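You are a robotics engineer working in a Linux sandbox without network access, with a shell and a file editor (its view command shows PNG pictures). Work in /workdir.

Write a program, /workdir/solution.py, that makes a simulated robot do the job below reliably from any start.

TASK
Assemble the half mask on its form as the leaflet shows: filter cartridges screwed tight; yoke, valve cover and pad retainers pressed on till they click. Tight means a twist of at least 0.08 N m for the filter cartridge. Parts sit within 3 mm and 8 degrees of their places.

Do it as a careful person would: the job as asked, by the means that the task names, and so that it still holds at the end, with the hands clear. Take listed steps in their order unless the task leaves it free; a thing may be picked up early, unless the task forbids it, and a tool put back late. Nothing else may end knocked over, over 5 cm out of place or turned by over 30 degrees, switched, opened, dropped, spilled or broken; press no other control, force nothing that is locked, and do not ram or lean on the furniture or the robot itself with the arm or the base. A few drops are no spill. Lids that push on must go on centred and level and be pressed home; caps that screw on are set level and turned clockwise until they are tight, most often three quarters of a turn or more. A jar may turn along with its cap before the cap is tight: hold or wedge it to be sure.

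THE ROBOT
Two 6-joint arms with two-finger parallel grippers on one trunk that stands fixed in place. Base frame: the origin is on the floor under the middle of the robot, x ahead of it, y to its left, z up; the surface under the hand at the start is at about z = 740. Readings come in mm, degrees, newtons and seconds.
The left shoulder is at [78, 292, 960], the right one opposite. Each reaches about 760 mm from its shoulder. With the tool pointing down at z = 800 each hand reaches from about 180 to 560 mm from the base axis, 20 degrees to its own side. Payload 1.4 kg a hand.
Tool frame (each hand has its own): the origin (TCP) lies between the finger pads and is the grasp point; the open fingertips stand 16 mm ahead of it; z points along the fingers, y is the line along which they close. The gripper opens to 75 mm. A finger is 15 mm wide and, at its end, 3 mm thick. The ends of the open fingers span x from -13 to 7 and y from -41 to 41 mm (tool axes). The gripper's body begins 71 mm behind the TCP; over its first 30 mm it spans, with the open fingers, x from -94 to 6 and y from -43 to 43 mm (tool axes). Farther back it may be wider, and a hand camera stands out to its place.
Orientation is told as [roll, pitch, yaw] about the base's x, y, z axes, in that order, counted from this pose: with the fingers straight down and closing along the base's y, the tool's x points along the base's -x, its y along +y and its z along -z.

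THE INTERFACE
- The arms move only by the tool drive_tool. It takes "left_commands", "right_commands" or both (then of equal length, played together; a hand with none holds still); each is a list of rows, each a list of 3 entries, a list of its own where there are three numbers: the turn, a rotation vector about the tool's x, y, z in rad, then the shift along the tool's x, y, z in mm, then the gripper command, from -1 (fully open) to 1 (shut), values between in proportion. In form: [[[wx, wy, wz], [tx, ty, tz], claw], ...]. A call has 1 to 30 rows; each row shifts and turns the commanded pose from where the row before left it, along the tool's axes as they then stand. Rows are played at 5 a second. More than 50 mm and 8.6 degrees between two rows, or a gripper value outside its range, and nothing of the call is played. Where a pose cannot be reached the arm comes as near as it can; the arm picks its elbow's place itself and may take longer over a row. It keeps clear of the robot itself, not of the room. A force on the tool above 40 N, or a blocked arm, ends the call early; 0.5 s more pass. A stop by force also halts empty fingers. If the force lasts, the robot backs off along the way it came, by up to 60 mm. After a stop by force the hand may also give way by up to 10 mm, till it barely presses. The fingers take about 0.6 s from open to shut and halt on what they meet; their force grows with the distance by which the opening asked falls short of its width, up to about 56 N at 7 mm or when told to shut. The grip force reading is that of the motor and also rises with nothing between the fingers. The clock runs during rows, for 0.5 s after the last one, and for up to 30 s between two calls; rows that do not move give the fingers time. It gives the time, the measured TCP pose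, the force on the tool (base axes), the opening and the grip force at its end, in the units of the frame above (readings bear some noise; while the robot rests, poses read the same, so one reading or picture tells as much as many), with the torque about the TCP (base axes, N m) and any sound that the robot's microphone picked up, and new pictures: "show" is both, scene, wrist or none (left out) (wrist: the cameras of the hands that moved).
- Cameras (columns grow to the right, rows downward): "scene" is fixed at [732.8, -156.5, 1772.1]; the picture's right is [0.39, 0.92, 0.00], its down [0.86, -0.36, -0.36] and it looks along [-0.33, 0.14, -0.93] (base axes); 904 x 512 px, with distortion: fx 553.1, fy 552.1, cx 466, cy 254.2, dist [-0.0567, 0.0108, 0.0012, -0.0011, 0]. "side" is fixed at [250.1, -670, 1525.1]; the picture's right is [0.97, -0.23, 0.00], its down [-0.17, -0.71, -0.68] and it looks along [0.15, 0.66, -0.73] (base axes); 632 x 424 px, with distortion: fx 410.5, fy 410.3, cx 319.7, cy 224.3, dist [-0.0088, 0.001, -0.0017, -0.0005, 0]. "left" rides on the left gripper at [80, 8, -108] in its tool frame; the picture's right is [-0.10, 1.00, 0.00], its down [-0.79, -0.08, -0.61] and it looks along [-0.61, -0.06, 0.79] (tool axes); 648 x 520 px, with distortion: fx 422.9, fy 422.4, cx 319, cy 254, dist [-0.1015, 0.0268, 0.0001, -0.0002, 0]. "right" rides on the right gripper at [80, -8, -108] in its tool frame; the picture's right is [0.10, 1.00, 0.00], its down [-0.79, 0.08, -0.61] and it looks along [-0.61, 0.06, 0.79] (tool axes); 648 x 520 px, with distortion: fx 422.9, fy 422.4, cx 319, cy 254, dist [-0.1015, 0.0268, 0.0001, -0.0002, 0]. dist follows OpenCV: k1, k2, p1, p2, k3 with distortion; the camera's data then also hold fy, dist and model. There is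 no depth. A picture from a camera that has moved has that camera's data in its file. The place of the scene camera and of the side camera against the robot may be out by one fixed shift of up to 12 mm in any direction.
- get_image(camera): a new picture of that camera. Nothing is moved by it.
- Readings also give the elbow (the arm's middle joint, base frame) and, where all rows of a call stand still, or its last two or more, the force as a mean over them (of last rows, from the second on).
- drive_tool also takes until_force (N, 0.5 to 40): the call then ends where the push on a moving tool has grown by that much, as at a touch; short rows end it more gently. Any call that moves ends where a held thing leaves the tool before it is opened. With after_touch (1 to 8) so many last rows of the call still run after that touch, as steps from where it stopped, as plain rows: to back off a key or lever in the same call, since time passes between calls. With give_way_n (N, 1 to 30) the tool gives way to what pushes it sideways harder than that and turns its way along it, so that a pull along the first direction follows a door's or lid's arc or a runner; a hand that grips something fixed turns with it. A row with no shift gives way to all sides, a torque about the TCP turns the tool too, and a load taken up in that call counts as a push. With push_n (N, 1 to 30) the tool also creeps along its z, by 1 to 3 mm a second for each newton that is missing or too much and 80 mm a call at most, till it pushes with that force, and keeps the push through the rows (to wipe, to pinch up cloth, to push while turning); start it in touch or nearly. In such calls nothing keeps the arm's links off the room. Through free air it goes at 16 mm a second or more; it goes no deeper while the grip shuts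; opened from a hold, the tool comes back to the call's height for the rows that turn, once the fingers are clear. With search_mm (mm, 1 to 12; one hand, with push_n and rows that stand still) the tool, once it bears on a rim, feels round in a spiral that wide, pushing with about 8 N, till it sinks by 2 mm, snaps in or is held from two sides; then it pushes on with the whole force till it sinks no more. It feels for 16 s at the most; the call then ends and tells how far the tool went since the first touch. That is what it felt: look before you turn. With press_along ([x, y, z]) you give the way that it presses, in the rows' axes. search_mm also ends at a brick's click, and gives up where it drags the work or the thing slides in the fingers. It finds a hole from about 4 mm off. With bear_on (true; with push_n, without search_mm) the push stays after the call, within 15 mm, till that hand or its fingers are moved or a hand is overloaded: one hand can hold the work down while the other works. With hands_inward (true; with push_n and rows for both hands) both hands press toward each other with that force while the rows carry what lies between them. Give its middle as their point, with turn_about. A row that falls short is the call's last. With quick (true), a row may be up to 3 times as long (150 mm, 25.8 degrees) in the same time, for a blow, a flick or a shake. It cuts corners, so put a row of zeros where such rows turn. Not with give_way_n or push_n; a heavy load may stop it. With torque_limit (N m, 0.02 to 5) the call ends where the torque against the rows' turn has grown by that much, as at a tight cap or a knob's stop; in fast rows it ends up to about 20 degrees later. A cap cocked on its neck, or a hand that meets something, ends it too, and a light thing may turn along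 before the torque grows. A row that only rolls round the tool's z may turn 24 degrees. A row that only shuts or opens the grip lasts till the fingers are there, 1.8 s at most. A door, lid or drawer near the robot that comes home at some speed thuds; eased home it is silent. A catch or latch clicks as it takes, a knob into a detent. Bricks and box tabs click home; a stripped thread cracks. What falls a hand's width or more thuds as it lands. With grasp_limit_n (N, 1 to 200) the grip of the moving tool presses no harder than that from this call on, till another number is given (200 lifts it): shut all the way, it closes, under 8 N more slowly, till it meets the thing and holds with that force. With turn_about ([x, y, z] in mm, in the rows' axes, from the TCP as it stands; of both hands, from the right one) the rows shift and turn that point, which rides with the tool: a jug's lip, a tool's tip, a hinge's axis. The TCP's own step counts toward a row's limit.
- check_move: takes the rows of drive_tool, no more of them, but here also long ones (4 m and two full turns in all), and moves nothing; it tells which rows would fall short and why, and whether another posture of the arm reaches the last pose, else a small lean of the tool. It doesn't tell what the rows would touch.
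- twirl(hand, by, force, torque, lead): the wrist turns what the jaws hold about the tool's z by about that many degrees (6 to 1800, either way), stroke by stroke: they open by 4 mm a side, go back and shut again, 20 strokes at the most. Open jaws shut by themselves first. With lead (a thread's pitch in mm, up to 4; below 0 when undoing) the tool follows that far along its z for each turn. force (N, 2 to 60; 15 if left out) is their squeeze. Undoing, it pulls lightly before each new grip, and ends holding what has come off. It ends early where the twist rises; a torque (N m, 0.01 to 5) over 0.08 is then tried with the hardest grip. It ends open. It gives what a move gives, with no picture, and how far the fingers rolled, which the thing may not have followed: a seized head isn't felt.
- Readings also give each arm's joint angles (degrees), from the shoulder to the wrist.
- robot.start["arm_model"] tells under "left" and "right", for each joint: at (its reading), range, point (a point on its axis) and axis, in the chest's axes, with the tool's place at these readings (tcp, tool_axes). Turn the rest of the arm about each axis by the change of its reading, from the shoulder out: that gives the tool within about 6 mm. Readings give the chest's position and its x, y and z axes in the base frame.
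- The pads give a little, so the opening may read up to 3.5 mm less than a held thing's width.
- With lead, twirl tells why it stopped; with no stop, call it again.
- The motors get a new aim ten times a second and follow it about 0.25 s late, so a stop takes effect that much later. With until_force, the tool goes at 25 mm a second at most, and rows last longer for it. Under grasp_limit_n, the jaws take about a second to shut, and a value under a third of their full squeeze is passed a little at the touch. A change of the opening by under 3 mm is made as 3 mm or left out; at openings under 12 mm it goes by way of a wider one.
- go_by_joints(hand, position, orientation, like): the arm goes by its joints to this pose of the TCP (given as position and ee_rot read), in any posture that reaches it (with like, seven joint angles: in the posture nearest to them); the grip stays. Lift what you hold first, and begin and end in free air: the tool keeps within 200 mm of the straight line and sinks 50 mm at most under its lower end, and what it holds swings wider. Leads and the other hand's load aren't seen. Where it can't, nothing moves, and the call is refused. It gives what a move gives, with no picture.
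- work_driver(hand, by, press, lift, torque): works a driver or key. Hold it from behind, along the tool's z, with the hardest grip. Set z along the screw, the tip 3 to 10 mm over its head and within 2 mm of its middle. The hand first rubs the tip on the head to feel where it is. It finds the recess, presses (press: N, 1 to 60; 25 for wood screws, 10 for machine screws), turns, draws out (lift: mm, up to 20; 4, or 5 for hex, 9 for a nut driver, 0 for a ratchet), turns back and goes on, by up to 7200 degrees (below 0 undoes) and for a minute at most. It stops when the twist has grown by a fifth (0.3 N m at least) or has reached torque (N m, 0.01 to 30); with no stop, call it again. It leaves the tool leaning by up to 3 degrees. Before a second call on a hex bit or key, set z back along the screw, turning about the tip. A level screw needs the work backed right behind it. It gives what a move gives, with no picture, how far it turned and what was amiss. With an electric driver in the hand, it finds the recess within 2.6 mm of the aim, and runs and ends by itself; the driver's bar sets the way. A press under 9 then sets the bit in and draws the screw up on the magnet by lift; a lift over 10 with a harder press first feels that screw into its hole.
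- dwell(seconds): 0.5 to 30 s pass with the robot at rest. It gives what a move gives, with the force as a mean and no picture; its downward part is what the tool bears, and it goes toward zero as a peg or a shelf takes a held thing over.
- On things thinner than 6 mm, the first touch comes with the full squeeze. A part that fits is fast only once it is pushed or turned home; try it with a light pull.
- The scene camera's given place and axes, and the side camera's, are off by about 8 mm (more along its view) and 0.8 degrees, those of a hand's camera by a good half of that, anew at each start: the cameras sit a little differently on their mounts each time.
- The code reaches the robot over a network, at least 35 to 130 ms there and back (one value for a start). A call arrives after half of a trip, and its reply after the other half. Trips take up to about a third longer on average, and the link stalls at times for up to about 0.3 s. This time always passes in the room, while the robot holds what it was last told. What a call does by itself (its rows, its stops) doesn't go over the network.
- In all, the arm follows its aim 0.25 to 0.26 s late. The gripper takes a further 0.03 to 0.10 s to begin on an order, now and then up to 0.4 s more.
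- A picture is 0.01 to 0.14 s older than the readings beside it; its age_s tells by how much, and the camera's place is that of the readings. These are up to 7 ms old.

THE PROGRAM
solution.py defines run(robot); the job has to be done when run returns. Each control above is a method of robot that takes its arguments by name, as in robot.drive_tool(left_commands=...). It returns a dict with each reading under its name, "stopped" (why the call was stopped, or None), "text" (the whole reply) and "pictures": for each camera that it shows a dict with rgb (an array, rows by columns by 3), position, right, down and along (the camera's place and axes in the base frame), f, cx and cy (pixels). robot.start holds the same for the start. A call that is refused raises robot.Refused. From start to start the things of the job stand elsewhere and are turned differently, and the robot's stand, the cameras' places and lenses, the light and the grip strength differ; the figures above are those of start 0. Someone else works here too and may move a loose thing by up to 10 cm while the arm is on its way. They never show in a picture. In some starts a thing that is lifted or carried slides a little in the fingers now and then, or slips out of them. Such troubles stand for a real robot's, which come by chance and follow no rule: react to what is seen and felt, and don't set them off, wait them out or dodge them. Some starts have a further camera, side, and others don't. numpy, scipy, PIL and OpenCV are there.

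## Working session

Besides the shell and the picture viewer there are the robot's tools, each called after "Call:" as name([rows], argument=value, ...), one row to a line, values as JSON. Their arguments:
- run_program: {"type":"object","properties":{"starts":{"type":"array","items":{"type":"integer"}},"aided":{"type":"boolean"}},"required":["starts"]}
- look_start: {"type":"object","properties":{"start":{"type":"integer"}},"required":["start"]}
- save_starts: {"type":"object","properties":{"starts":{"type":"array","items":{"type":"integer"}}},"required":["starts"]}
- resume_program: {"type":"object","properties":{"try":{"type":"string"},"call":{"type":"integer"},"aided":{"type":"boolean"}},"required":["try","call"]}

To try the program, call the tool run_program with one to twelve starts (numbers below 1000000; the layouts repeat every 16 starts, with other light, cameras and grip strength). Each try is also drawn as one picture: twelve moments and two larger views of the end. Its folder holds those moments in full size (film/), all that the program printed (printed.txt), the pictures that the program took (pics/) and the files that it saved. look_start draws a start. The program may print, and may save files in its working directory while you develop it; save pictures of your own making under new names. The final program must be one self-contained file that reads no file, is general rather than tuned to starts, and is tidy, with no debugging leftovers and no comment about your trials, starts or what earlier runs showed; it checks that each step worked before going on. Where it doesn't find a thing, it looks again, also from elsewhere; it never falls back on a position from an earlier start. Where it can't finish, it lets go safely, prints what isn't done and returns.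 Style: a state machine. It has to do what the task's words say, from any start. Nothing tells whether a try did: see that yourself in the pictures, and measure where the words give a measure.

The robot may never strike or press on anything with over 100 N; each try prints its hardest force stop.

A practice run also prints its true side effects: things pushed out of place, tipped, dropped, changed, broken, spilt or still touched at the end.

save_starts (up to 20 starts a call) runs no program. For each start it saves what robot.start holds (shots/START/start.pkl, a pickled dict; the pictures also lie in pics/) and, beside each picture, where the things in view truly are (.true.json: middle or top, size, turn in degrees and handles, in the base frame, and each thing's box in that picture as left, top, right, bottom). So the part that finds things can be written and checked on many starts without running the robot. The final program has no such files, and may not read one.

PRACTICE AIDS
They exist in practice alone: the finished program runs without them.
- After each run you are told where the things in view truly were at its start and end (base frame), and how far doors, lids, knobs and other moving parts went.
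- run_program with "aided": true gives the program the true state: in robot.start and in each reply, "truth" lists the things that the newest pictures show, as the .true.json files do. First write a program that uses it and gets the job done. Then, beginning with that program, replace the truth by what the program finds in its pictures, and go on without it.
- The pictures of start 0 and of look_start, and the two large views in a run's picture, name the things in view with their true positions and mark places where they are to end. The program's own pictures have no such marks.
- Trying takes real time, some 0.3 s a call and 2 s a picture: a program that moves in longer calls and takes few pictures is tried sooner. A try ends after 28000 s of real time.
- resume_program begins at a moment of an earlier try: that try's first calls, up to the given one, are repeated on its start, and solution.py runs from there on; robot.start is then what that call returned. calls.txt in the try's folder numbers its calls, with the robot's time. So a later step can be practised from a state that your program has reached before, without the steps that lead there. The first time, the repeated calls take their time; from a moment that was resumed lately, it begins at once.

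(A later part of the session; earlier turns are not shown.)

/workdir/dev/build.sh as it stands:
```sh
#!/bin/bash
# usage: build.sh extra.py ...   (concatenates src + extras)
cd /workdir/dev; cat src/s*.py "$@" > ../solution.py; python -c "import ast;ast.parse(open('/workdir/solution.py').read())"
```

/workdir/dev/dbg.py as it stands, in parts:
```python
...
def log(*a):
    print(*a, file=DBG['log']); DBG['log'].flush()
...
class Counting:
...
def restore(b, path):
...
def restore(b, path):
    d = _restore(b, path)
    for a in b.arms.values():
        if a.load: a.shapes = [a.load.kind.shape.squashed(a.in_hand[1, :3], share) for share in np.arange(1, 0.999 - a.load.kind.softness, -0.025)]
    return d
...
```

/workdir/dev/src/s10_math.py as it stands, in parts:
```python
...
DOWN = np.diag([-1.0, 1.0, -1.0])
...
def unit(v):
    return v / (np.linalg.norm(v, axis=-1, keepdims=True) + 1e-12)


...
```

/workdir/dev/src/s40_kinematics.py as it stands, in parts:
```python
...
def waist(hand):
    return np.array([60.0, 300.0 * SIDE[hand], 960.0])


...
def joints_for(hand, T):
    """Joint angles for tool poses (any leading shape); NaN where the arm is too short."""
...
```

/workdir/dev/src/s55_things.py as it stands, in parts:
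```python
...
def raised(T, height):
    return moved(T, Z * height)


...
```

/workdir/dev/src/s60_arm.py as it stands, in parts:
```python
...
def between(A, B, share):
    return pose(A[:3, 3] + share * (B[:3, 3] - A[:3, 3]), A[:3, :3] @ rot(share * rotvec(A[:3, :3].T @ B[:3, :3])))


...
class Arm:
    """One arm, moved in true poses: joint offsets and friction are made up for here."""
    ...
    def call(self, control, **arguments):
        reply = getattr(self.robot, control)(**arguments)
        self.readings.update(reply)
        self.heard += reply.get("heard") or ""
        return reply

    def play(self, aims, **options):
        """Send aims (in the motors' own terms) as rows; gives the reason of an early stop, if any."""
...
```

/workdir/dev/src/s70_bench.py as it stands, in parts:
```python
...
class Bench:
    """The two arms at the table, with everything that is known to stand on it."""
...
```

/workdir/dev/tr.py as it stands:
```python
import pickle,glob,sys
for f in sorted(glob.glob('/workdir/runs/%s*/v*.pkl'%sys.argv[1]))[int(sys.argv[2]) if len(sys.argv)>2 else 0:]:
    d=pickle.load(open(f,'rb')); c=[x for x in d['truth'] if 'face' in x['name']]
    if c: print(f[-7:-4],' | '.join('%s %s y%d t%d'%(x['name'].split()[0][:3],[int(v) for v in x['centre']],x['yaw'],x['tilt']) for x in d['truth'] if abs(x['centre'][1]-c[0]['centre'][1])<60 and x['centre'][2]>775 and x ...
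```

```bash
cd /workdir; grep -E 'trim|rel|see face' runs/029*/log.txt | head -60 | awk '/trim/{sub(/.*miss/,"miss"); printf "%s ", $0} /see face/{sub(/.*drift/,"drift"); printf "%s ", $0} /rel/{sub(/lean.*/,""); print}' | cut -c1-200; cd dev; python tr.py 029 | head -11 | cut -c1-170
```

```text
miss [-1.3   0.88 -3.6 ] [-0.09 -0.06  0.16] by [-0.78  0.35 -1.91] drift [-0.44  0.04 -0.52]    rel [-1.82  0.15 10.65] 
miss [-0.36 -0.18 -3.05] [0.06 0.08 0.07] by [-0.14 -0.19 -1.24] drift [-0.77  1.01 -0.31]    rel [-0.69  0.95  8.67] 
miss [ 0.28 -0.73 -0.54] [-0.15  0.05  0.01] by [ 0.19 -0.19 -0.11] drift [-0.59  0.95  0.08]    rel [ 0.41 -0.85 11.36] 
miss [ 0.33 -0.24  0.37] [0.09 0.2  0.05] by [ 0.39 -0.09  0.32] drift [-0.24  1.5   0.14]    rel [ 0.55  0.52 11.93] 
miss [-0.52  0.69 -2.29] [ 0.12  0.22 -0.01] by [-0.    0.22 -0.67] drift [-0.7   0.69 -0.24]    rel [-1.21 -0.12  8.87] 
miss [1.25 1.66 4.63] [ 0.25 -0.32  0.14] by [0.35 0.45 1.37] drift [-0.06  0.49 -0.43]    rel [ 2.14  1.81 15.92] 
miss [-1.25 -0.83 -2.25] [0.08 0.06 0.04] by [-0.66 -0.56 -0.86] drift [-0.33  0.35 -0.1 ]    rel [-1.43 -1.14  9.6 ] 
miss [0.53 0.1  2.59] [ 0.15 -0.22  0.02] by [-0.03 -0.13  0.65] drift [-0.21  0.69 -0.19]    rel [ 0.73  0.6  13.96] 
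miss [1.05 2.19 3.87] [ 0.19 -0.13  0.12] by [0.5  0.76 1.22] drift [ 0.38 -0.37  0.12]    rel [ 1.78  1.27 15.67] 
miss [ 1.11 -1.18  0.3 ] [-0.05 -0.23 -0.09] by [ 0.2  -0.46 -0.16] drift [-0.07  1.53  0.45]    rel [ 0.67  0.66 11.87] 
drift [0.21 0.69 0.84] miss [-1.26  0.31 -2.76] [-0.02  0.27  0.07] by [-0.29  0.12 -0.78] miss [-0.86 -0.29 -2.38] [-0.13 -0.03 -0.04] by [-0.6  -0.07 -1.12] drift [-0.31  0.63 -0.27]    rel [-4.09 -
miss [-0.12 -1.16 -2.08] [-0.19  0.11 -0.  ] by [ 0.05 -0.35 -0.63] drift [ 0.3  -0.74  0.06]    rel [ 0.46 -2.7  20.28] 
miss [0.57 0.05 2.67] [-0.12  0.09  0.04] by [0.5  0.24 1.26] drift [ 0.27 -1.06 -0.77]    rel [ 0.46 -1.5  16.34] 
miss [ 1.59 -2.06 -0.57] [-0.04  0.15 -0.25] by [ 0.9  -0.56  0.02] drift [ 0.29 -1.18 -0.19]    rel [ 1.79 -3.49 11.52] 
miss [-0.49 -0.01 -0.66] [-0.02 -0.16 -0.15] by [-0.49  0.   -0.43] drift [ 0.09 -1.05 -0.17]    rel [-0.6  -1.07 10.74] 
miss [0.6  0.89 3.25] [-0.   -0.24 -0.23] by [0.05 0.52 0.98] drift [-0.3  -0.06 -0.22]    rel [ 0.42  0.89 14.64] 
miss [-2.1   0.88 -2.62] [-0.08 -0.01  0.33] by [-0.99  0.02 -1.05] drift [-0.73  0.75  0.2 ]    rel [-2.56  0.76  9.35] 
miss [-1.18  1.99  2.65] [ 0.04 -0.23  0.17] by [-0.74  0.56  0.69] drift [-0.22  0.08  0.09]    rel [-0.47  0.43 14.02] 
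miss [-0.14  0.92 -1.06] [-0.01 -0.1   0.11] by [-0.12  0.26 -0.52] drift [-0.45  0.2  -0.85]    rel [-0.4  -0.04  9.46] 
miss [ 1.01 -0.43 -0.04] [ 0.16 -0.14 -0.03] by [ 0.25 -0.32 -0.28] 
000 mas [554, -20, 783] y-89 t0 | inl [556, 20, 820] y148 t0 | inl [557, -60, 820] y-140 t0 | out [514, -21, 820] y-51 t0 | fil [555, -60, 837] y-31 t1
001 mas [554, -20, 783] y-89 t0 | inl [556, 20, 820] y148 t0 | inl [557, -60, 820] y-140 t0 | out [514, -21, 820] y-51 t0 | fil [556, -59, 836] y-30 t1
002 mas [554, -20, 783] y-89 t0 | inl [556, 20, 820] y148 t0 | inl [557, -60, 820] y-140 t0 | out [514, -21, 820] y-51 t0 | fil [557, -60, 840] y-30 t1
003 mas [554, -20, 783] y-89 t0 | inl [556, 20, 820] y148 t0 | inl [557, -60, 820] y-140 t0 | out [514, -21, 820] y-51 t0 | fil [557, -59, 840] y-30 t1
004 mas [554, -20, 783] y-89 t0 | inl [556, 20, 820] y148 t0 | inl [557, -60, 820] y-140 t0 | out [514, -21, 820] y-51 t0 | fil [555, -60, 836] y-31 t0
005 mas [554, -20, 783] y-89 t0 | inl [556, 20, 820] y148 t0 | inl [557, -60, 820] y-140 t0 | out [514, -21, 820] y-51 t0 | fil [558, -59, 843] y-30 t1
006 mas [554, -20, 783] y-89 t0 | inl [556, 20, 820] y148 t0 | inl [557, -60, 820] y-140 t0 | out [514, -21, 820] y-51 t0 | fil [555, -61, 837] y-31 t1
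007 mas [554, -20, 783] y-89 t0 | inl [556, 20, 820] y148 t0 | inl [557, -60, 820] y-140 t0 | out [514, -21, 820] y-51 t0 | fil [557, -59, 841] y-30 t1
008 mas [554, -20, 783] y-89 t0 | inl [556, 20, 820] y148 t0 | inl [557, -60, 820] y-140 t0 | out [514, -21, 820] y-51 t0 | fil [558, -59, 843] y-31 t1
009 mas [553, -20, 783] y-90 t0 | inl [553, 26, 819] y-163 t118 | inl [556, -60, 820] y-141 t0 | out [513, -19, 820] y-52 t0 | fil [556, -60, 839] y-31 t0
010 mas [554, -20, 783] y-90 t0 | inl [553, 27, 819] y-162 t119 | inl [556, -60, 820] y-142 t0 | out [513, -19, 820] y-52 t0 | fil [555, -60, 832] y-31 t0
```

```bash
cd /workdir/dev; cat > x12.py <<'E'
def run(robot):
    robot = Counting(robot)
    b = Bench(robot); restore(b, '/workdir/runs/023_start0/state_hover.pkl'); a = b.arms['right']; h = 'right'
    C = a.read; out = unit((C[:3, 3] - waist(h)) * (1, 1, 0)); B = np.array([out, np.cross(Z, out), Z]); d = Arm.FRICTION
    A0 = a.aim.copy(); up = raised(A0, 8)
    def go(T):
        a.call('go_by_joints', hand=h, position=T[:3, 3].tolist(), orientation=Rotation.from_matrix(T[:3, :3] @ DOWN.T).as_euler('xyz', degrees=True).tolist()); a.aim = T
    def rows(n):
        def f(T): S = a.aim; a.play([between(S, T, (k + 1) / n) for k in range(n)])
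        return f
    for name, f in (('joints', go), ('1 row', rows(1)), ('2 rows', rows(2)), ('6 rows', rows(6)), ('25 rows', rows(25))):
        lo, hi, q = [], [], []; t0 = time.time(); s0 = a.readings['t']
        for n in range(14):
            f(up); hi.append(B @ (a.read - up)[:3, 3]); f(A0); lo.append(B @ (a.read - A0)[:3, 3]); q.append(joints_for(h, a.read) - joints_for(h, A0))
        lo, hi = np.array(lo), np.array(hi)
        log(name, 'lo', lo.mean(0), lo.std(0), 'hi', hi.mean(0), hi.std(0), 'step sd', (lo - hi).std(0), 'q', np.mean(q, 0), np.std(q, 0), 'wall %.1f sim %.1f' % ((time.time() - t0) / 28, (a.readings['t'] - s0) / 28))
        log(lo.T)
E
./build.sh dbg.py x0.py xlib.py x12.py
```

```text
(no output)
```

Call:
resume_program(try="023_start0", call=417, aided=true)

```text
start 0: the program ran to its end; ended at 986 s after 140 calls; force stops 0; side effects: hm filter r is still touched; picture: runs/030_start0/film.png
truly, at the start (base frame, mm): mask facepiece middle [589.0, 153.0, 773.0], turned -89.0 degrees; inlet valve middle [447.0, 154.0, 748.0], turned 134.0 degrees; inlet valve middle [475.0, 327.0, 748.0], turned -105.0 degrees; outlet valve middle [601.0, 334.0, 748.0], turned -16.0 degrees; dust pad middle [479.0, -238.0, 745.0], turned -161.0 degrees; dust pad middle [655.0, -242.0, 745.0], turned -25.0 degrees; valve cover middle [478.0, 404.0, 752.0], turned -105.0 degrees; strap yoke middle [436.0, 254.0, 746.0], turned 157.0 degrees; filter cartridge middle [302.0, 35.0, 758.0], turned 129.0 degrees; pad retainer middle [370.0, -371.0, 747.0], turned -13.0 degrees; filter cartridge middle [318.0, -79.0, 758.0], turned 15.0 degrees; pad retainer middle [554.0, -184.0, 747.0], turned 179.0 degrees
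truly, at the end (base frame, mm): mask facepiece middle [554.0, -20.0, 783.0], turned -89.0 degrees; inlet valve middle [556.0, 20.0, 820.0], turned 148.0 degrees; inlet valve middle [557.0, -60.0, 820.0], turned -140.0 degrees; outlet valve middle [514.0, -21.0, 820.0], turned -51.0 degrees; dust pad middle [479.0, -238.0, 745.0], turned -161.0 degrees; dust pad middle [655.0, -242.0, 745.0], turned -25.0 degrees; valve cover middle [514.0, -21.0, 821.0], turned -136.0 degrees; strap yoke middle [595.0, -19.0, 808.0], turned 91.0 degrees; filter cartridge middle [302.0, 35.0, 758.0], turned 129.0 degrees; pad retainer middle [370.0, -371.0, 747.0], turned -13.0 degrees; filter cartridge middle [557.0, -59.0, 859.0], turned -31.0 degrees; pad retainer middle [554.0, -184.0, 747.0], turned 179.0 degrees; leaflet middle [795.0, 97.0, 873.0], turned -88.0 degrees
```

```bash
cd /workdir; cat runs/030*/log.txt | cut -c1-260 | awk '!seen[substr($0,12,30)]++' | head -40
```

```text
joints lo [-1.13  0.39 -0.86] [0.53 0.65 1.17] hi [-1.51  0.16 -3.16] [0.41 0.44 1.09] step sd [0.58 0.87 1.32] q [ 0.06  0.44 -0.77  0.92  0.03 -0.  ] [0.07 0.1  0.21 0.14 0.03 0.04] wall 1.0 sim 0.8
[[-0.47 -1.1  -0.79 -0.92 -1.46 -1.5  -1.9  -0.96 -0.38 -1.72 -1.41 -0.16 -1.14 -1.9 ]
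 [ 0.39  1.6   0.66  1.29  0.44  0.35  0.21 -0.81  0.57 -0.77 -0.14  1.02  0.39  0.21]
 [ 1.5  -0.4   0.   -0.4  -1.7  -1.3  -1.9  -0.3   0.   -2.4  -2.2   0.2  -0.4  -2.8 ]]
1 row lo [-1.89 -0.24 -3.31] [1.   0.65 1.95] hi [-1.97 -0.1  -5.11] [1.21 0.71 2.43] step sd [1.03 0.91 2.15] q [-0.    0.5  -0.38  0.69  0.02 -0.04] [0.06 0.12 0.45 0.24 0.04 0.03] wall 1.0 sim 0.8
[[-1.46 -1.37 -0.96 -2.44  0.83 -1.73 -1.73 -2.57 -2.08 -2.97 -3.11 -1.41 -2.35 -3.06]
 [-0.01 -0.5  -0.59  0.26 -0.36  0.57  1.24 -0.46 -0.37 -0.82  0.48 -1.04 -0.46 -1.22]
 [-3.8  -1.9  -2.1  -2.9   2.2  -2.9  -3.2  -5.2  -5.3  -5.4  -5.2  -2.2  -4.5  -4.  ]]
2 rows lo [-1.3  -0.   -1.29] [0.89 0.47 1.84] hi [-1.25  0.19 -3.27] [0.7  0.67 1.57] step sd [1.16 0.75 2.23] q [ 0.01  0.5  -0.8   0.98  0.01 -0.05] [0.05 0.12 0.33 0.14 0.03 0.03] wall 1.2 sim 1.0
[[-0.52 -1.14 -0.29 -1.64 -1.55 -0.47 -3.42 -1.72 -0.83 -1.72 -2.26  0.29 -1.68 -1.23]
 [ 0.08 -0.28 -1.04  0.08  0.7   0.17  0.52  0.12  0.35  0.12 -0.95  0.13 -0.01 -0.01]
 [ 0.5  -0.4   0.4  -1.2  -1.1  -0.1  -5.3  -1.7   0.2  -1.6  -3.5   1.7  -3.7  -2.3 ]]
6 rows lo [-1.67 -0.24 -2.68] [0.47 0.41 0.87] hi [-0.79  0.08 -3.68] [0.75 0.67 1.9 ] step sd [0.83 0.81 2.02] q [-0.01  0.62 -0.76  0.98  0.01 -0.07] [0.04 0.08 0.26 0.2  0.04 0.04] wall 2.0 sim 1.8
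[[-0.74 -1.41 -1.32 -1.77 -1.59 -0.92 -1.68 -1.41 -2.17 -2.48 -2.12 -1.86 -1.86 -2.08]
 [-0.37  0.3  -0.19  0.03  0.17 -0.5  -0.23 -0.59 -0.77  0.17 -1.13 -0.37  0.3  -0.15]
 [-2.   -2.   -2.   -3.4  -1.7  -1.2  -3.3  -2.3  -3.6  -3.9  -2.9  -4.3  -2.5  -2.4 ]]
25 rows lo [-2.17  0.02 -3.73] [0.69 0.49 1.44] hi [-0.61 -0.24 -1.81] [0.73 0.49 1.58] step sd [1.12 0.66 2.01] q [ 0.02  0.62 -0.55  0.89 -0.   -0.05] [0.06 0.07 0.32 0.18 0.03 0.04] wall 6.4 sim 5.6
[[-2.8  -3.16 -2.48 -2.71 -1.9  -2.04 -1.9  -2.44 -2.71 -3.02 -1.01 -1.63 -1.72 -0.83]
 [ 1.33 -0.06  0.17 -0.06  0.44 -0.06  0.21 -0.64 -0.06 -0.24 -0.9  -0.15  0.12  0.12]
 [-5.1  -6.   -3.2  -4.8  -2.7  -3.9  -3.5  -5.   -5.   -5.1  -2.6  -2.3  -2.4  -0.7 ]]
```

```bash
cd /workdir/dev; ls -la . src; wc -l src/*.py *.py
```

```text
.:
total 368
drwxr-xr-x 3 agent agent   4096 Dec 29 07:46 .
drwxr-xr-x 8 agent agent   4096 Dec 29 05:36 ..
-rw-r--r-- 1 agent agent    968 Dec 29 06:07 P.json
-rw-r--r-- 1 agent agent    970 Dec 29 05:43 aik.py
-rw-r--r-- 1 agent agent    238 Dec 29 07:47 arg.txt
-rw-r--r-- 1 agent agent   1194 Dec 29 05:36 base.py
-rwxr-xr-x 1 agent agent    197 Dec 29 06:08 build.sh
-rw-r--r-- 1 agent agent   3697 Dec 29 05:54 calib.py
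-rw-r--r-- 1 agent agent   5582 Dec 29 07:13 dbg.py
-rw-r--r-- 1 agent agent   2723 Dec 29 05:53 dv.py
-rw-r--r-- 1 agent agent   1581 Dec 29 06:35 dv2.py
-rw-r--r-- 1 agent agent   1105 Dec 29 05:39 e1.py
-rw-r--r-- 1 agent agent   1899 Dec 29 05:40 e2.py
-rw-r--r-- 1 agent agent   1801 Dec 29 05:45 e3.py
-rw-r--r-- 1 agent agent   1543 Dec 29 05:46 e4.py
-rw-r--r-- 1 agent agent   2709 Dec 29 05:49 e5.py
-rw-r--r-- 1 agent agent   5750 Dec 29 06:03 hand.pkl
-rw-r--r-- 1 agent agent   1504 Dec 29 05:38 kin.py
-rw-r--r-- 1 agent agent    748 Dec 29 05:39 mont.py
-rw-r--r-- 1 agent agent   1791 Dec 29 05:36 mot0.py
-rw-r--r-- 1 agent agent   3716 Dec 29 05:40 mot1.py
-rw-r--r-- 1 agent agent 136235 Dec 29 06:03 sag.pkl
-rw-r--r-- 1 agent agent   7097 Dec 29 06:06 shapes_dev.py
drwxr-xr-x 2 agent agent   4096 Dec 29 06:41 src
-rw-r--r-- 1 agent agent    434 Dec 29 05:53 t1.py
-rw-r--r-- 1 agent agent    383 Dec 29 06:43 t10.py
-rw-r--r-- 1 agent agent    634 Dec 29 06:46 t11.py
-rw-r--r-- 1 agent agent    394 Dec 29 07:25 t12.py
-rw-r--r-- 1 agent agent    584 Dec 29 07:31 t13.py
-rw-r--r-- 1 agent agent    531 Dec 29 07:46 t14.py
-rw-r--r-- 1 agent agent    427 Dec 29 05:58 t2.py
-rw-r--r-- 1 agent agent    866 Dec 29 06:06 t3.py
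-rw-r--r-- 1 agent agent   4505 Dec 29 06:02 t4.py
-rw-r--r-- 1 agent agent   1411 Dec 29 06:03 t5.py
-rw-r--r-- 1 agent agent   2845 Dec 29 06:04 t6.py
-rw-r--r-- 1 agent agent    612 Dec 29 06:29 t7.py
-rw-r--r-- 1 agent agent    529 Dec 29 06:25 t8.py
-rw-r--r-- 1 agent agent    367 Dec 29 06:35 t9.py
-rw-r--r-- 1 agent agent    485 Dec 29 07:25 tr.py
-rw-r--r-- 1 agent agent    612 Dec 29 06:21 vv.py
-rw-r--r-- 1 agent agent   2180 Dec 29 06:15 x0.py
-rw-r--r-- 1 agent agent   1140 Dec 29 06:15 x1.py
-rw-r--r-- 1 agent agent   1289 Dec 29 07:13 x10.py
-rw-r--r-- 1 agent agent   1667 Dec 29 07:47 x11.py
-rw-r--r-- 1 agent agent   1276 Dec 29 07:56 x12.py
-rw-r--r-- 1 agent agent   1959 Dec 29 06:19 x2.py
-rw-r--r-- 1 agent agent   2158 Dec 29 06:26 x3.py
-rw-r--r-- 1 agent agent   2677 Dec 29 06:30 x4.py
-rw-r--r-- 1 agent agent   2056 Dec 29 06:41 x5.py
-rw-r--r-- 1 agent agent   1136 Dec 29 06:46 x6.py
-rw-r--r-- 1 agent agent   2155 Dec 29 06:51 x7.py
-rw-r--r-- 1 agent agent   1906 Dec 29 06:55 x8.py
-rw-r--r-- 1 agent agent   4064 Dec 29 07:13 x9.py
-rw-r--r-- 1 agent agent   3691 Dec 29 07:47 xlib.py

src:
total 84
drwxr-xr-x 2 agent agent  4096 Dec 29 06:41 .
drwxr-xr-x 3 agent agent  4096 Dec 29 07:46 ..
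-rw-r--r-- 1 agent agent  1641 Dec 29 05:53 s10_math.py
-rw-r--r-- 1 agent agent  6910 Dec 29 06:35 s20_shape.py
-rw-r--r-- 1 agent agent  6595 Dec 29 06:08 s25_parts.py
-rw-r--r-- 1 agent agent 10236 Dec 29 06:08 s30_fit.py
-rw-r--r-- 1 agent agent  2802 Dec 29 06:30 s40_kinematics.py
-rw-r--r-- 1 agent agent  2695 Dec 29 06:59 s50_map.py
-rw-r--r-- 1 agent agent  6145 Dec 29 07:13 s55_things.py
-rw-r--r-- 1 agent agent  8318 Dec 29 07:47 s60_arm.py
-rw-r--r-- 1 agent agent  9839 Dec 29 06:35 s70_bench.py
-rw-r--r-- 1 agent agent  1565 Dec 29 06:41 s80_plan.py
    79 src/s10_math.py
   129 src/s20_shape.py
   155 src/s25_parts.py
   180 src/s30_fit.py
    54 src/s40_kinematics.py
    60 src/s50_map.py
   111 src/s55_things.py
   173 src/s60_arm.py
   179 src/s70_bench.py
    33 src/s80_plan.py
    23 aik.py
    23 base.py
    56 calib.py
    96 dbg.py
    40 dv.py
    23 dv2.py
    26 e1.py
    26 e2.py
    39 e3.py
    27 e4.py
    37 e5.py
    32 kin.py
    13 mont.py
    36 mot0.py
    70 mot1.py
   118 shapes_dev.py
    10 t1.py
     7 t10.py
    10 t11.py
     8 t12.py
     8 t13.py
     6 t14.py
     6 t2.py
    15 t3.py
    73 t4.py
    17 t5.py
    39 t6.py
    12 t7.py
    12 t8.py
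     8 t9.py
     4 tr.py
    12 vv.py
    28 x0.py
    16 x1.py
    21 x10.py
    20 x11.py
    17 x12.py
    36 x2.py
    26 x3.py
    35 x4.py
    35 x5.py
    14 x6.py
    31 x7.py
    32 x8.py
    68 x9.py
    58 xlib.py
  2522 total
```

```bash
cd /workdir/dev; cat src/s10_math.py src/s20_shape.py src/s25_parts.py
```

```text
import itertools

import cv2
import numpy as np
from scipy import ndimage
from scipy.spatial.transform import Rotation

# ---------------------------------------------------------------- rigid poses (4 x 4, mm)

X, Y, Z = np.eye(3)
DOWN = np.diag([-1.0, 1.0, -1.0])
DEG = np.pi / 180


def unit(v):
    return v / (np.linalg.norm(v, axis=-1, keepdims=True) + 1e-12)


def rot(vector):
    return cv2.Rodrigues(np.array(vector, float))[0]


def rotvec(matrix):
    return Rotation.from_matrix(matrix[:3, :3]).as_rotvec()


def pose(at=(0, 0, 0), turn=np.eye(3)):
    T = np.eye(4)
    T[:3, :3], T[:3, 3] = turn, at
    return T


def upright(at, yaw=0.0):
    return pose(at, rot(Z * yaw * DEG))


def inv(T):
    return pose(-T[:3, :3].T @ T[:3, 3], T[:3, :3].T)


def apply(T, points):
    return np.asarray(points, float) @ T[:3, :3].T + T[:3, 3]


def moved(T, shift):
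    return pose(T[:3, 3] + shift, T[:3, :3])


def turned(T, vector, about):
    R = rot(vector)
    return pose(about + R @ (T[:3, 3] - about), R @ T[:3, :3])


def yaw_of(T):
    return np.arctan2(T[1, 0] - T[0, 1], T[0, 0] + T[1, 1]) / DEG


def lean_of(T):
    return np.arccos(np.clip(T[2, 2], -1, 1)) / DEG


def wrap(angle, period=360.0):
    return (angle + period / 2) % period - period / 2


def skew(v):
    return np.array([[0, -v[2], v[1]], [v[2], 0, -v[0]], [-v[1], v[0], 0]])


def nearest_rotation(matrix):
    u, _, vt = np.linalg.svd(matrix)
    return u @ vt


def swing(a, b):
    """Rotation vector of the shortest turn from direction a to direction b."""
    axis = np.cross(a, b)
    return unit(axis) * np.arctan2(np.linalg.norm(axis), a @ b)


# ---------------------------------------------------------------- edge models

# How the colour changes on leaving a material across its outline (weights on R, G, B).
HUES = {
    "any": (0, 0, 0),
    "dark": (0.33, 0.33, 0.33),
    "light": (-0.33, -0.33, -0.33),
    "yellow": (-0.4, -0.3, 0.9),
    "orange": (-0.9, 0.3, 0.5),
    "blue": (1.1, 0.0, -0.9),
    "teal": (1.3, -0.3, -0.9),
    "magenta": (-0.5, 1.1, -0.3),
    "wood": (-0.9, 0.1, 0.7),
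    "grey": (-1.0, 2.0, -1.0),
}
HUE_NAMES = list(HUES)
HUE_WEIGHTS = np.array(list(HUES.values()), np.float32)


class Shape:
    """A rigid body as sharp edges, curved surfaces (for outlines) and solids (for hiding)."""

    def __init__(self):
        self.edges, self.surfaces, self.solids = [], [], []

    def edge(self, points, tangents, face_a, face_b, hue, out=None, weight=1.0, tag=""):
        """An edge between two faces; with `out` its hue holds even where both faces show."""
        painted = out is not None
        columns = [points, tangents, face_a, face_b, out if painted else np.add(face_a, face_b)]
        columns = [np.broadcast_to(np.asarray(c, float), np.shape(points)) for c in columns]
        self.edges.append((np.stack(columns, 1), HUE_NAMES.index(hue), painted, weight, tag))

    def ring(self, radius, z, face_a, face_b, hue, at=(0, 0), out=None, weight=1.0, tag=""):
        """A level circle; its faces and `out` are given as (radial, upward) directions."""
        angle = np.linspace(0, 2 * np.pi, max(12, int(radius * 3.2)), endpoint=False)
        radial = np.c_[np.cos(angle), np.sin(angle), 0 * angle]
        a, b, out = [d and unit(radial * d[0] + Z * d[1]) for d in (face_a, face_b, out)]
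        self.edge(radial * radius + (*at, z), np.cross(Z, radial), a, b, hue, out, weight, tag)

    def line(self, start, end, face_a, face_b, hue, out=None, weight=1.0, tag="", step=1.8):
        start, end = np.array(start, float), np.array(end, float)
        n = max(2, int(np.linalg.norm(end - start) / step))
        points = start + (end - start) * (np.arange(n)[:, None] + 0.75) / (n + 0.5)
        self.edge(points, unit(end - start), face_a, face_b, hue, out, weight, tag)

    def surface(self, grid, hue, weight=1.0, tag=""):
        """A smooth surface as closed rings, from the bottom up, each anticlockwise."""
        around = np.roll(grid, -1, 1) - np.roll(grid, 1, 1)
        normals = unit(np.cross(around, np.gradient(grid, axis=0)))
        self.surfaces.append((grid, normals, HUE_NAMES.index(hue), weight, tag))

    def wall(self, radius, z0, z1, hue, at=(0, 0), weight=1.0, tag=""):
        angle = np.linspace(0, 2 * np.pi, 72, endpoint=False)
        heights = np.linspace(z0 + 0.6, z1 - 0.6, max(2, int((z1 - z0) / 1.6)))
        x, y = at[0] + radius * np.cos(angle), at[1] + radius * np.sin(angle)
        self.surface(np.array([np.c_[x, y, 0 * x + z] for z in heights]), hue, weight, tag)

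    def tube(self, outer, z0, z1, at=(0, 0), inner=0.0):
        def inside(p):
            r = np.hypot(p[..., 0] - at[0], p[..., 1] - at[1])
            return (r < outer - 0.25) & (r >= inner + 0.25 * (inner > 0)) & (p[..., 2] > z0 + 0.25) & (p[..., 2] < z1 - 0.25)
        self.solids.append(inside)

    def block(self, low, high):
        low, high = np.add(low, 0.25), np.add(high, -0.25)
        self.solids.append(lambda p: ((p > low) & (p < high)).all(-1))

    def box(self, low, high, hue, weight=1.0, tag="", step=1.8, solid=True):
        ends = np.array([low, high], float)
        for k in range(3):
            i, j = (k + 1) % 3, (k + 2) % 3
            for a, b in itertools.product((0, 1), repeat=2):
                line = ends.copy()
                line[:, i], line[:, j] = ends[a, i], ends[b, j]
                faces = np.eye(3)[i] * (2 * a - 1), np.eye(3)[j] * (2 * b - 1)
                self.line(*line, *faces, hue, weight=weight, tag=f"{tag}{k}{a}{b}", step=step)
        if solid:
            self.block(low, high)

    def squashed(self, along, share):
        """This shape, shrunk to `share` of its size along a direction."""
        shape, M = Shape(), np.eye(3) + (share - 1) * np.outer(along, along)
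        back = np.linalg.inv(M)
        shape.solids = [lambda p, inside=inside: inside(p @ back) for inside in self.solids]
        shape.edges = [(np.concatenate([data[:, :1] @ M, unit(data[:, 1:2] @ M), unit(data[:, 2:] @ back)], 1), *rest) for data, *rest in self.edges]
        shape.surfaces = [(grid @ M, unit(normals @ back), *rest) for grid, normals, *rest in self.surfaces]
        return shape

    def hides(self, points, eye, reach=np.geomspace(0.7, 130, 44)):
        """Which of the points this shape hides from the eye (with a negative reach: lies behind)."""
        samples = points[:, None] + unit(eye - points)[:, None] * reach[:, None]
        hidden = np.zeros(len(points), bool)
        for inside in self.solids:
            hidden[~hidden] = inside(samples[~hidden]).any(1)
        return hidden

    def seen_from(self, eye):
        """Visible edge points: places, outward normals across the view, hues, weights, tags."""
        found = []
        for data, hue, painted, weight, tag in self.edges:
            point, tangent, face_a, face_b, out = data.transpose(1, 0, 2)
            view = unit(eye - point)
            a, b = (face_a * view).sum(1), (face_b * view).sum(1)
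            normal = np.cross(tangent, view)
            keep = (np.maximum(a, b) > 0.03) & (np.linalg.norm(normal, axis=1) > 0.15)
            normal = unit(normal) * np.sign((normal * out).sum(1))[:, None]
            outline = painted | (np.minimum(a, b) < 0)
            weights = weight * np.where(outline, 1.0, (0.25 if hue else 0.5) * (np.minimum(a, b) > 0.15))
            if hue and not painted:
                backed = outline & self.hides(point + 0.7 * normal, eye, -np.geomspace(1.5, 90, 24))
                outline, weights = outline & ~backed, np.where(backed, 0.3, 1.0) * weights
            keep &= weights > 0
            found.append((point[keep], normal[keep], (hue * outline)[keep], weights[keep], np.full(keep.sum(), tag)))
        for grid, normals, hue, weight, tag in self.surfaces:
            facing = (normals * (eye - grid)).sum(-1)
            for axis in (0, 1):
                after = np.roll(facing, -1, axis)
                crossing = facing * after < 0
                if axis == 0:
                    crossing[-1] = False
                share = (facing[crossing] / (facing - after)[crossing])[:, None]
                point, normal = [v[crossing] * (1 - share) + np.roll(v, -1, axis)[crossing] * share for v in (grid, normals)]
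                n = len(point)
                found.append((point, unit(normal), np.full(n, hue), np.full(n, weight), np.full(n, tag)))
        columns = [np.concatenate(c) for c in zip(*found)]
        shown = ~self.hides(columns[0], eye)
        return [c[shown] for c in columns]



# ---------------------------------------------------------------- the parts (origin under the middle, mm)

PORTS = {"left": (2.0, 40.0), "right": (2.0, -40.0), "chin": (-40.0, 0.0)}
LUG = (41.0, 0.0)
PLATE = np.array([95.0, 85.0, 10.0])


def egg(length, width):
    t = np.linspace(0, 2 * np.pi, 96, endpoint=False)
    return np.c_[length * np.cos(t), width * np.sin(t) * (1 - 0.258 * np.cos(t))]


def loft(shape, base, scales, heights):
    """Adds a solid whose sections are scaled copies of `base`, and gives its rings."""
    angles, radii = np.arctan2(base[:, 1], base[:, 0]), np.hypot(*base.T)

    def inside(p):
        limit = np.interp(np.arctan2(p[..., 1], p[..., 0]), angles, radii, period=2 * np.pi)
        return np.hypot(p[..., 0], p[..., 1]) < limit * np.interp(p[..., 2] + 0.5, heights, scales, left=0, right=0) - 0.6

    shape.solids.append(inside)
    return np.array([np.c_[base * k, np.full(len(base), z)] for k, z in zip(scales, heights)])


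def dome(shape, base, foot, height, squareness):
    t = np.linspace(0, 1.45, 16)
    return loft(shape, base, np.cos(t) ** squareness[0], foot + height * np.sin(t) ** squareness[1])


def seam(shape, ring, hue, out):
    tangents = unit(np.roll(ring, -1, 0) - np.roll(ring, 1, 0))
    face = unit(np.cross(tangents, Z) + 0.12 * Z)
    shape.edge(ring, tangents, face, face, hue, out)


def facepiece_shape():
    shape, base, u = Shape(), egg(67.2, 57.16), np.linspace(0, 1, 14)
    skirt = loft(shape, base, 1 - 0.111 * u + 0.11 * u * (1 - u), 41.1 * u)
    shape.surface(skirt[1:], "teal")
    seam(shape, skirt[-1], "teal", Z)
    shape.surface(dome(shape, 0.889 * base, 41.1, 14.3, (0.3, 1.15)), "any", weight=0.4)
    for at in PORTS.values():
        shape.tube(19, 30, 58.6, at)
        shape.tube(15, 40, 62.8, at)
        shape.tube(15, 40, 66.6, at, inner=11.25)
        shape.ring(9.48, 62.8, (0, 1), (0, 1), "dark", at, out=(1, 0))
        shape.ring(11.25, 67, (0, 1), (-1, 0), "dark", at, out=(1, 0))
        shape.ring(14.86, 66.5, (0, 1), (1, 0), "any", at)
        shape.ring(18.98, 58.6, (0, 1), (1, 0), "any", at)
        shape.wall(15.36, 62, 66, "any", at)
        shape.wall(18.98, 46, 58.6, "any", at)
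        for (along, across), end, side in itertools.product(((X, Y), (Y, X)), (-1, 1), (-1, 1)):
            middle = np.array([*at, 63.0]) + across * side * 1.24
            shape.line(middle + along * end * 2.3, middle + along * end * 9, Z, Z, "dark", out=-across * side)
    shape.box((LUG[0] - 3.26, -7.73, 45), (LUG[0] + 3.26, 7.73, 62.1), "any", weight=1.5)
    return shape


def form_shape():
    shape = Shape()
    shape.box((-94.8, -85, 0.6), (94.8, 85, PLATE[2]), "dark", step=4)
    rings = dome(shape, egg(61.8, 51.4) + (0.6, 0), PLATE[2], 35.5, (0.39, 0.73))
    shape.surface(rings, "wood")
    seam(shape, rings[0], "wood", -Z)
    return shape


def valve_shape(hue):
    shape = Shape()
    shape.tube(10.5, 0, 0.9)
    shape.tube(4.4, 0, 15.2)
    shape.ring(10.5, 0, (1, 0), (0, -1), hue)
    shape.ring(10.5, 0.9, (1, 0), (0, 1), hue)
    shape.wall(4.5, 3, 14.6, "any")
    shape.ring(4.2, 15.2, (1, 0), (0, 1), "any")
    return shape


def can_shape(radius, height, bevel, hue, rings=()):
    shape = Shape()
    shape.tube(radius, 0, height - bevel)
    shape.wall(radius, 0, height - 2 * bevel, hue)
    shape.ring(radius, 0, (1, 0), (0, -1), hue)
    shape.ring(radius - bevel, height - bevel, (1, 0), (0, 1), hue)
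    for inner in rings:
        shape.ring(inner, height, (0, 1), (0, 1), "any", out=(1, 0), weight=0.5)
    return shape


def cartridge_shape():
    shape = Shape()
    shape.tube(18, 0, 11)
    shape.tube(26.2, 10.3, 32)
    shape.tube(28.5, 25, 30)
    shape.tube(26.2, 10.3, 35.7, inner=23)
    shape.ring(20.95, 32, (0, 1), (0, 1), "dark", out=(1, 0))
    shape.ring(23, 36, (0, 1), (-1, 0), "dark", out=(1, 0))
    shape.ring(26.1, 35.6, (0, 1), (1, 0), "any")
    shape.ring(28.9, 30.7, (0, 1), (1, 0), "grey", weight=0.4)
    shape.ring(26.2, 12.4, (1, 0), (1, 0), "magenta", out=(0, -1))
    shape.ring(26.2, 23.2, (1, 0), (1, 0), "magenta", out=(0, 1))
    shape.wall(26.25, 12.4, 23.2, "magenta")
    shape.ring(26.5, 10.3, (1, 0), (0, -1), "any", weight=0.5)
    shape.ring(18, 0, (1, 0), (0, -1), "any", weight=0.4)
    return shape


def yoke_shape():
    shape = Shape()
    for middle, half, hole, foot in ((0, (12.1, 7.33), (8.4, 3.76), 0), (-41, (5, 9.92), (1.94, 6.95), 2.3), (41, (5, 9.92), (1.94, 6.95), 2.3)):
        low, high = (middle - half[0], -half[1], foot), (middle + half[0], half[1], 12.05)
        shape.box(low, high, "dark")
        corners = [np.array([middle + i * hole[0], j * hole[1], 12.05]) for i, j in ((-1, -1), (1, -1), (1, 1), (-1, 1))]
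        for a, b in zip(corners, corners[1:] + corners[:1]):
            inward = np.cross(Z, unit(b - a))
            shape.line(a, b, Z, inward, "light", out=inward, weight=0.7)
    for end, side, (z, face) in itertools.product((-1, 1), (-1, 1), ((2.7, -Z), (12.0, Z))):
        shape.line((12.1 * end, 5.74 * side, z), (36 * end, 5.74 * side, z), side * Y, face, "dark")
    shape.block((-37, -5.74, 2.7), (37, 5.74, 12))
    return shape


# ---------------------------------------------------------------- the hand (tool frame, mm)

SIDE = {"left": 1.0, "right": -1.0}
TIP = np.array([7.0, 0.0, 16.0])


def camera_mount(hand):
    s = SIDE[hand]
    axes = [[-0.0976 * s, 0.9952, 0], [-0.7869, -0.0772 * s, -0.6123], [-0.6093, -0.06 * s, 0.7906]]
    return pose((79.95, 7.9 * s, -107.4), nearest_rotation(np.transpose(axes)))


def finger_corners(width, side):
    """A finger's corners: outer edge from the base to the tip, then the pad's far edge back to the base."""
    corners = np.array([[7, 24.1, -60], [7.08, 24.08, -51], [7, 7.39, -10.66], [7, 2.69, 16],
                        [7, -0.2, 16], [-6.4, -0.14, 16], [-62.15, 2.26, -50], [-70, 3, -60], [7, 2.7, -60]])
    corners[:, 1] = side * (width / 2 + corners[:, 1])
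    return corners


def fingers_shape(hand, width):
    """The outline of the open fingers, by which a hand's camera finds its own place."""
    shape = Shape()
    for side in (-1, 1):
        c = finger_corners(width, side)
        for a, b, share, out in ((2, 1, 0.8, Y), (3, 2, 1, Y), (4, 5, 1, -Y), (5, 6, 0.6, -Y)):
            shape.line(c[a], c[a] + share * (c[b] - c[a]), X, X, "dark", out=out * side, step=1.2)
        shape.line(c[3], c[4], X, X, "dark", out=Z)
    carrier = [(6.5, SIDE[hand] * (width / 2 - inward), -62.08) for inward in (33, 20)]
    shape.line(*carrier, X, X, "dark", out=Z, step=1.2)
    return shape
```

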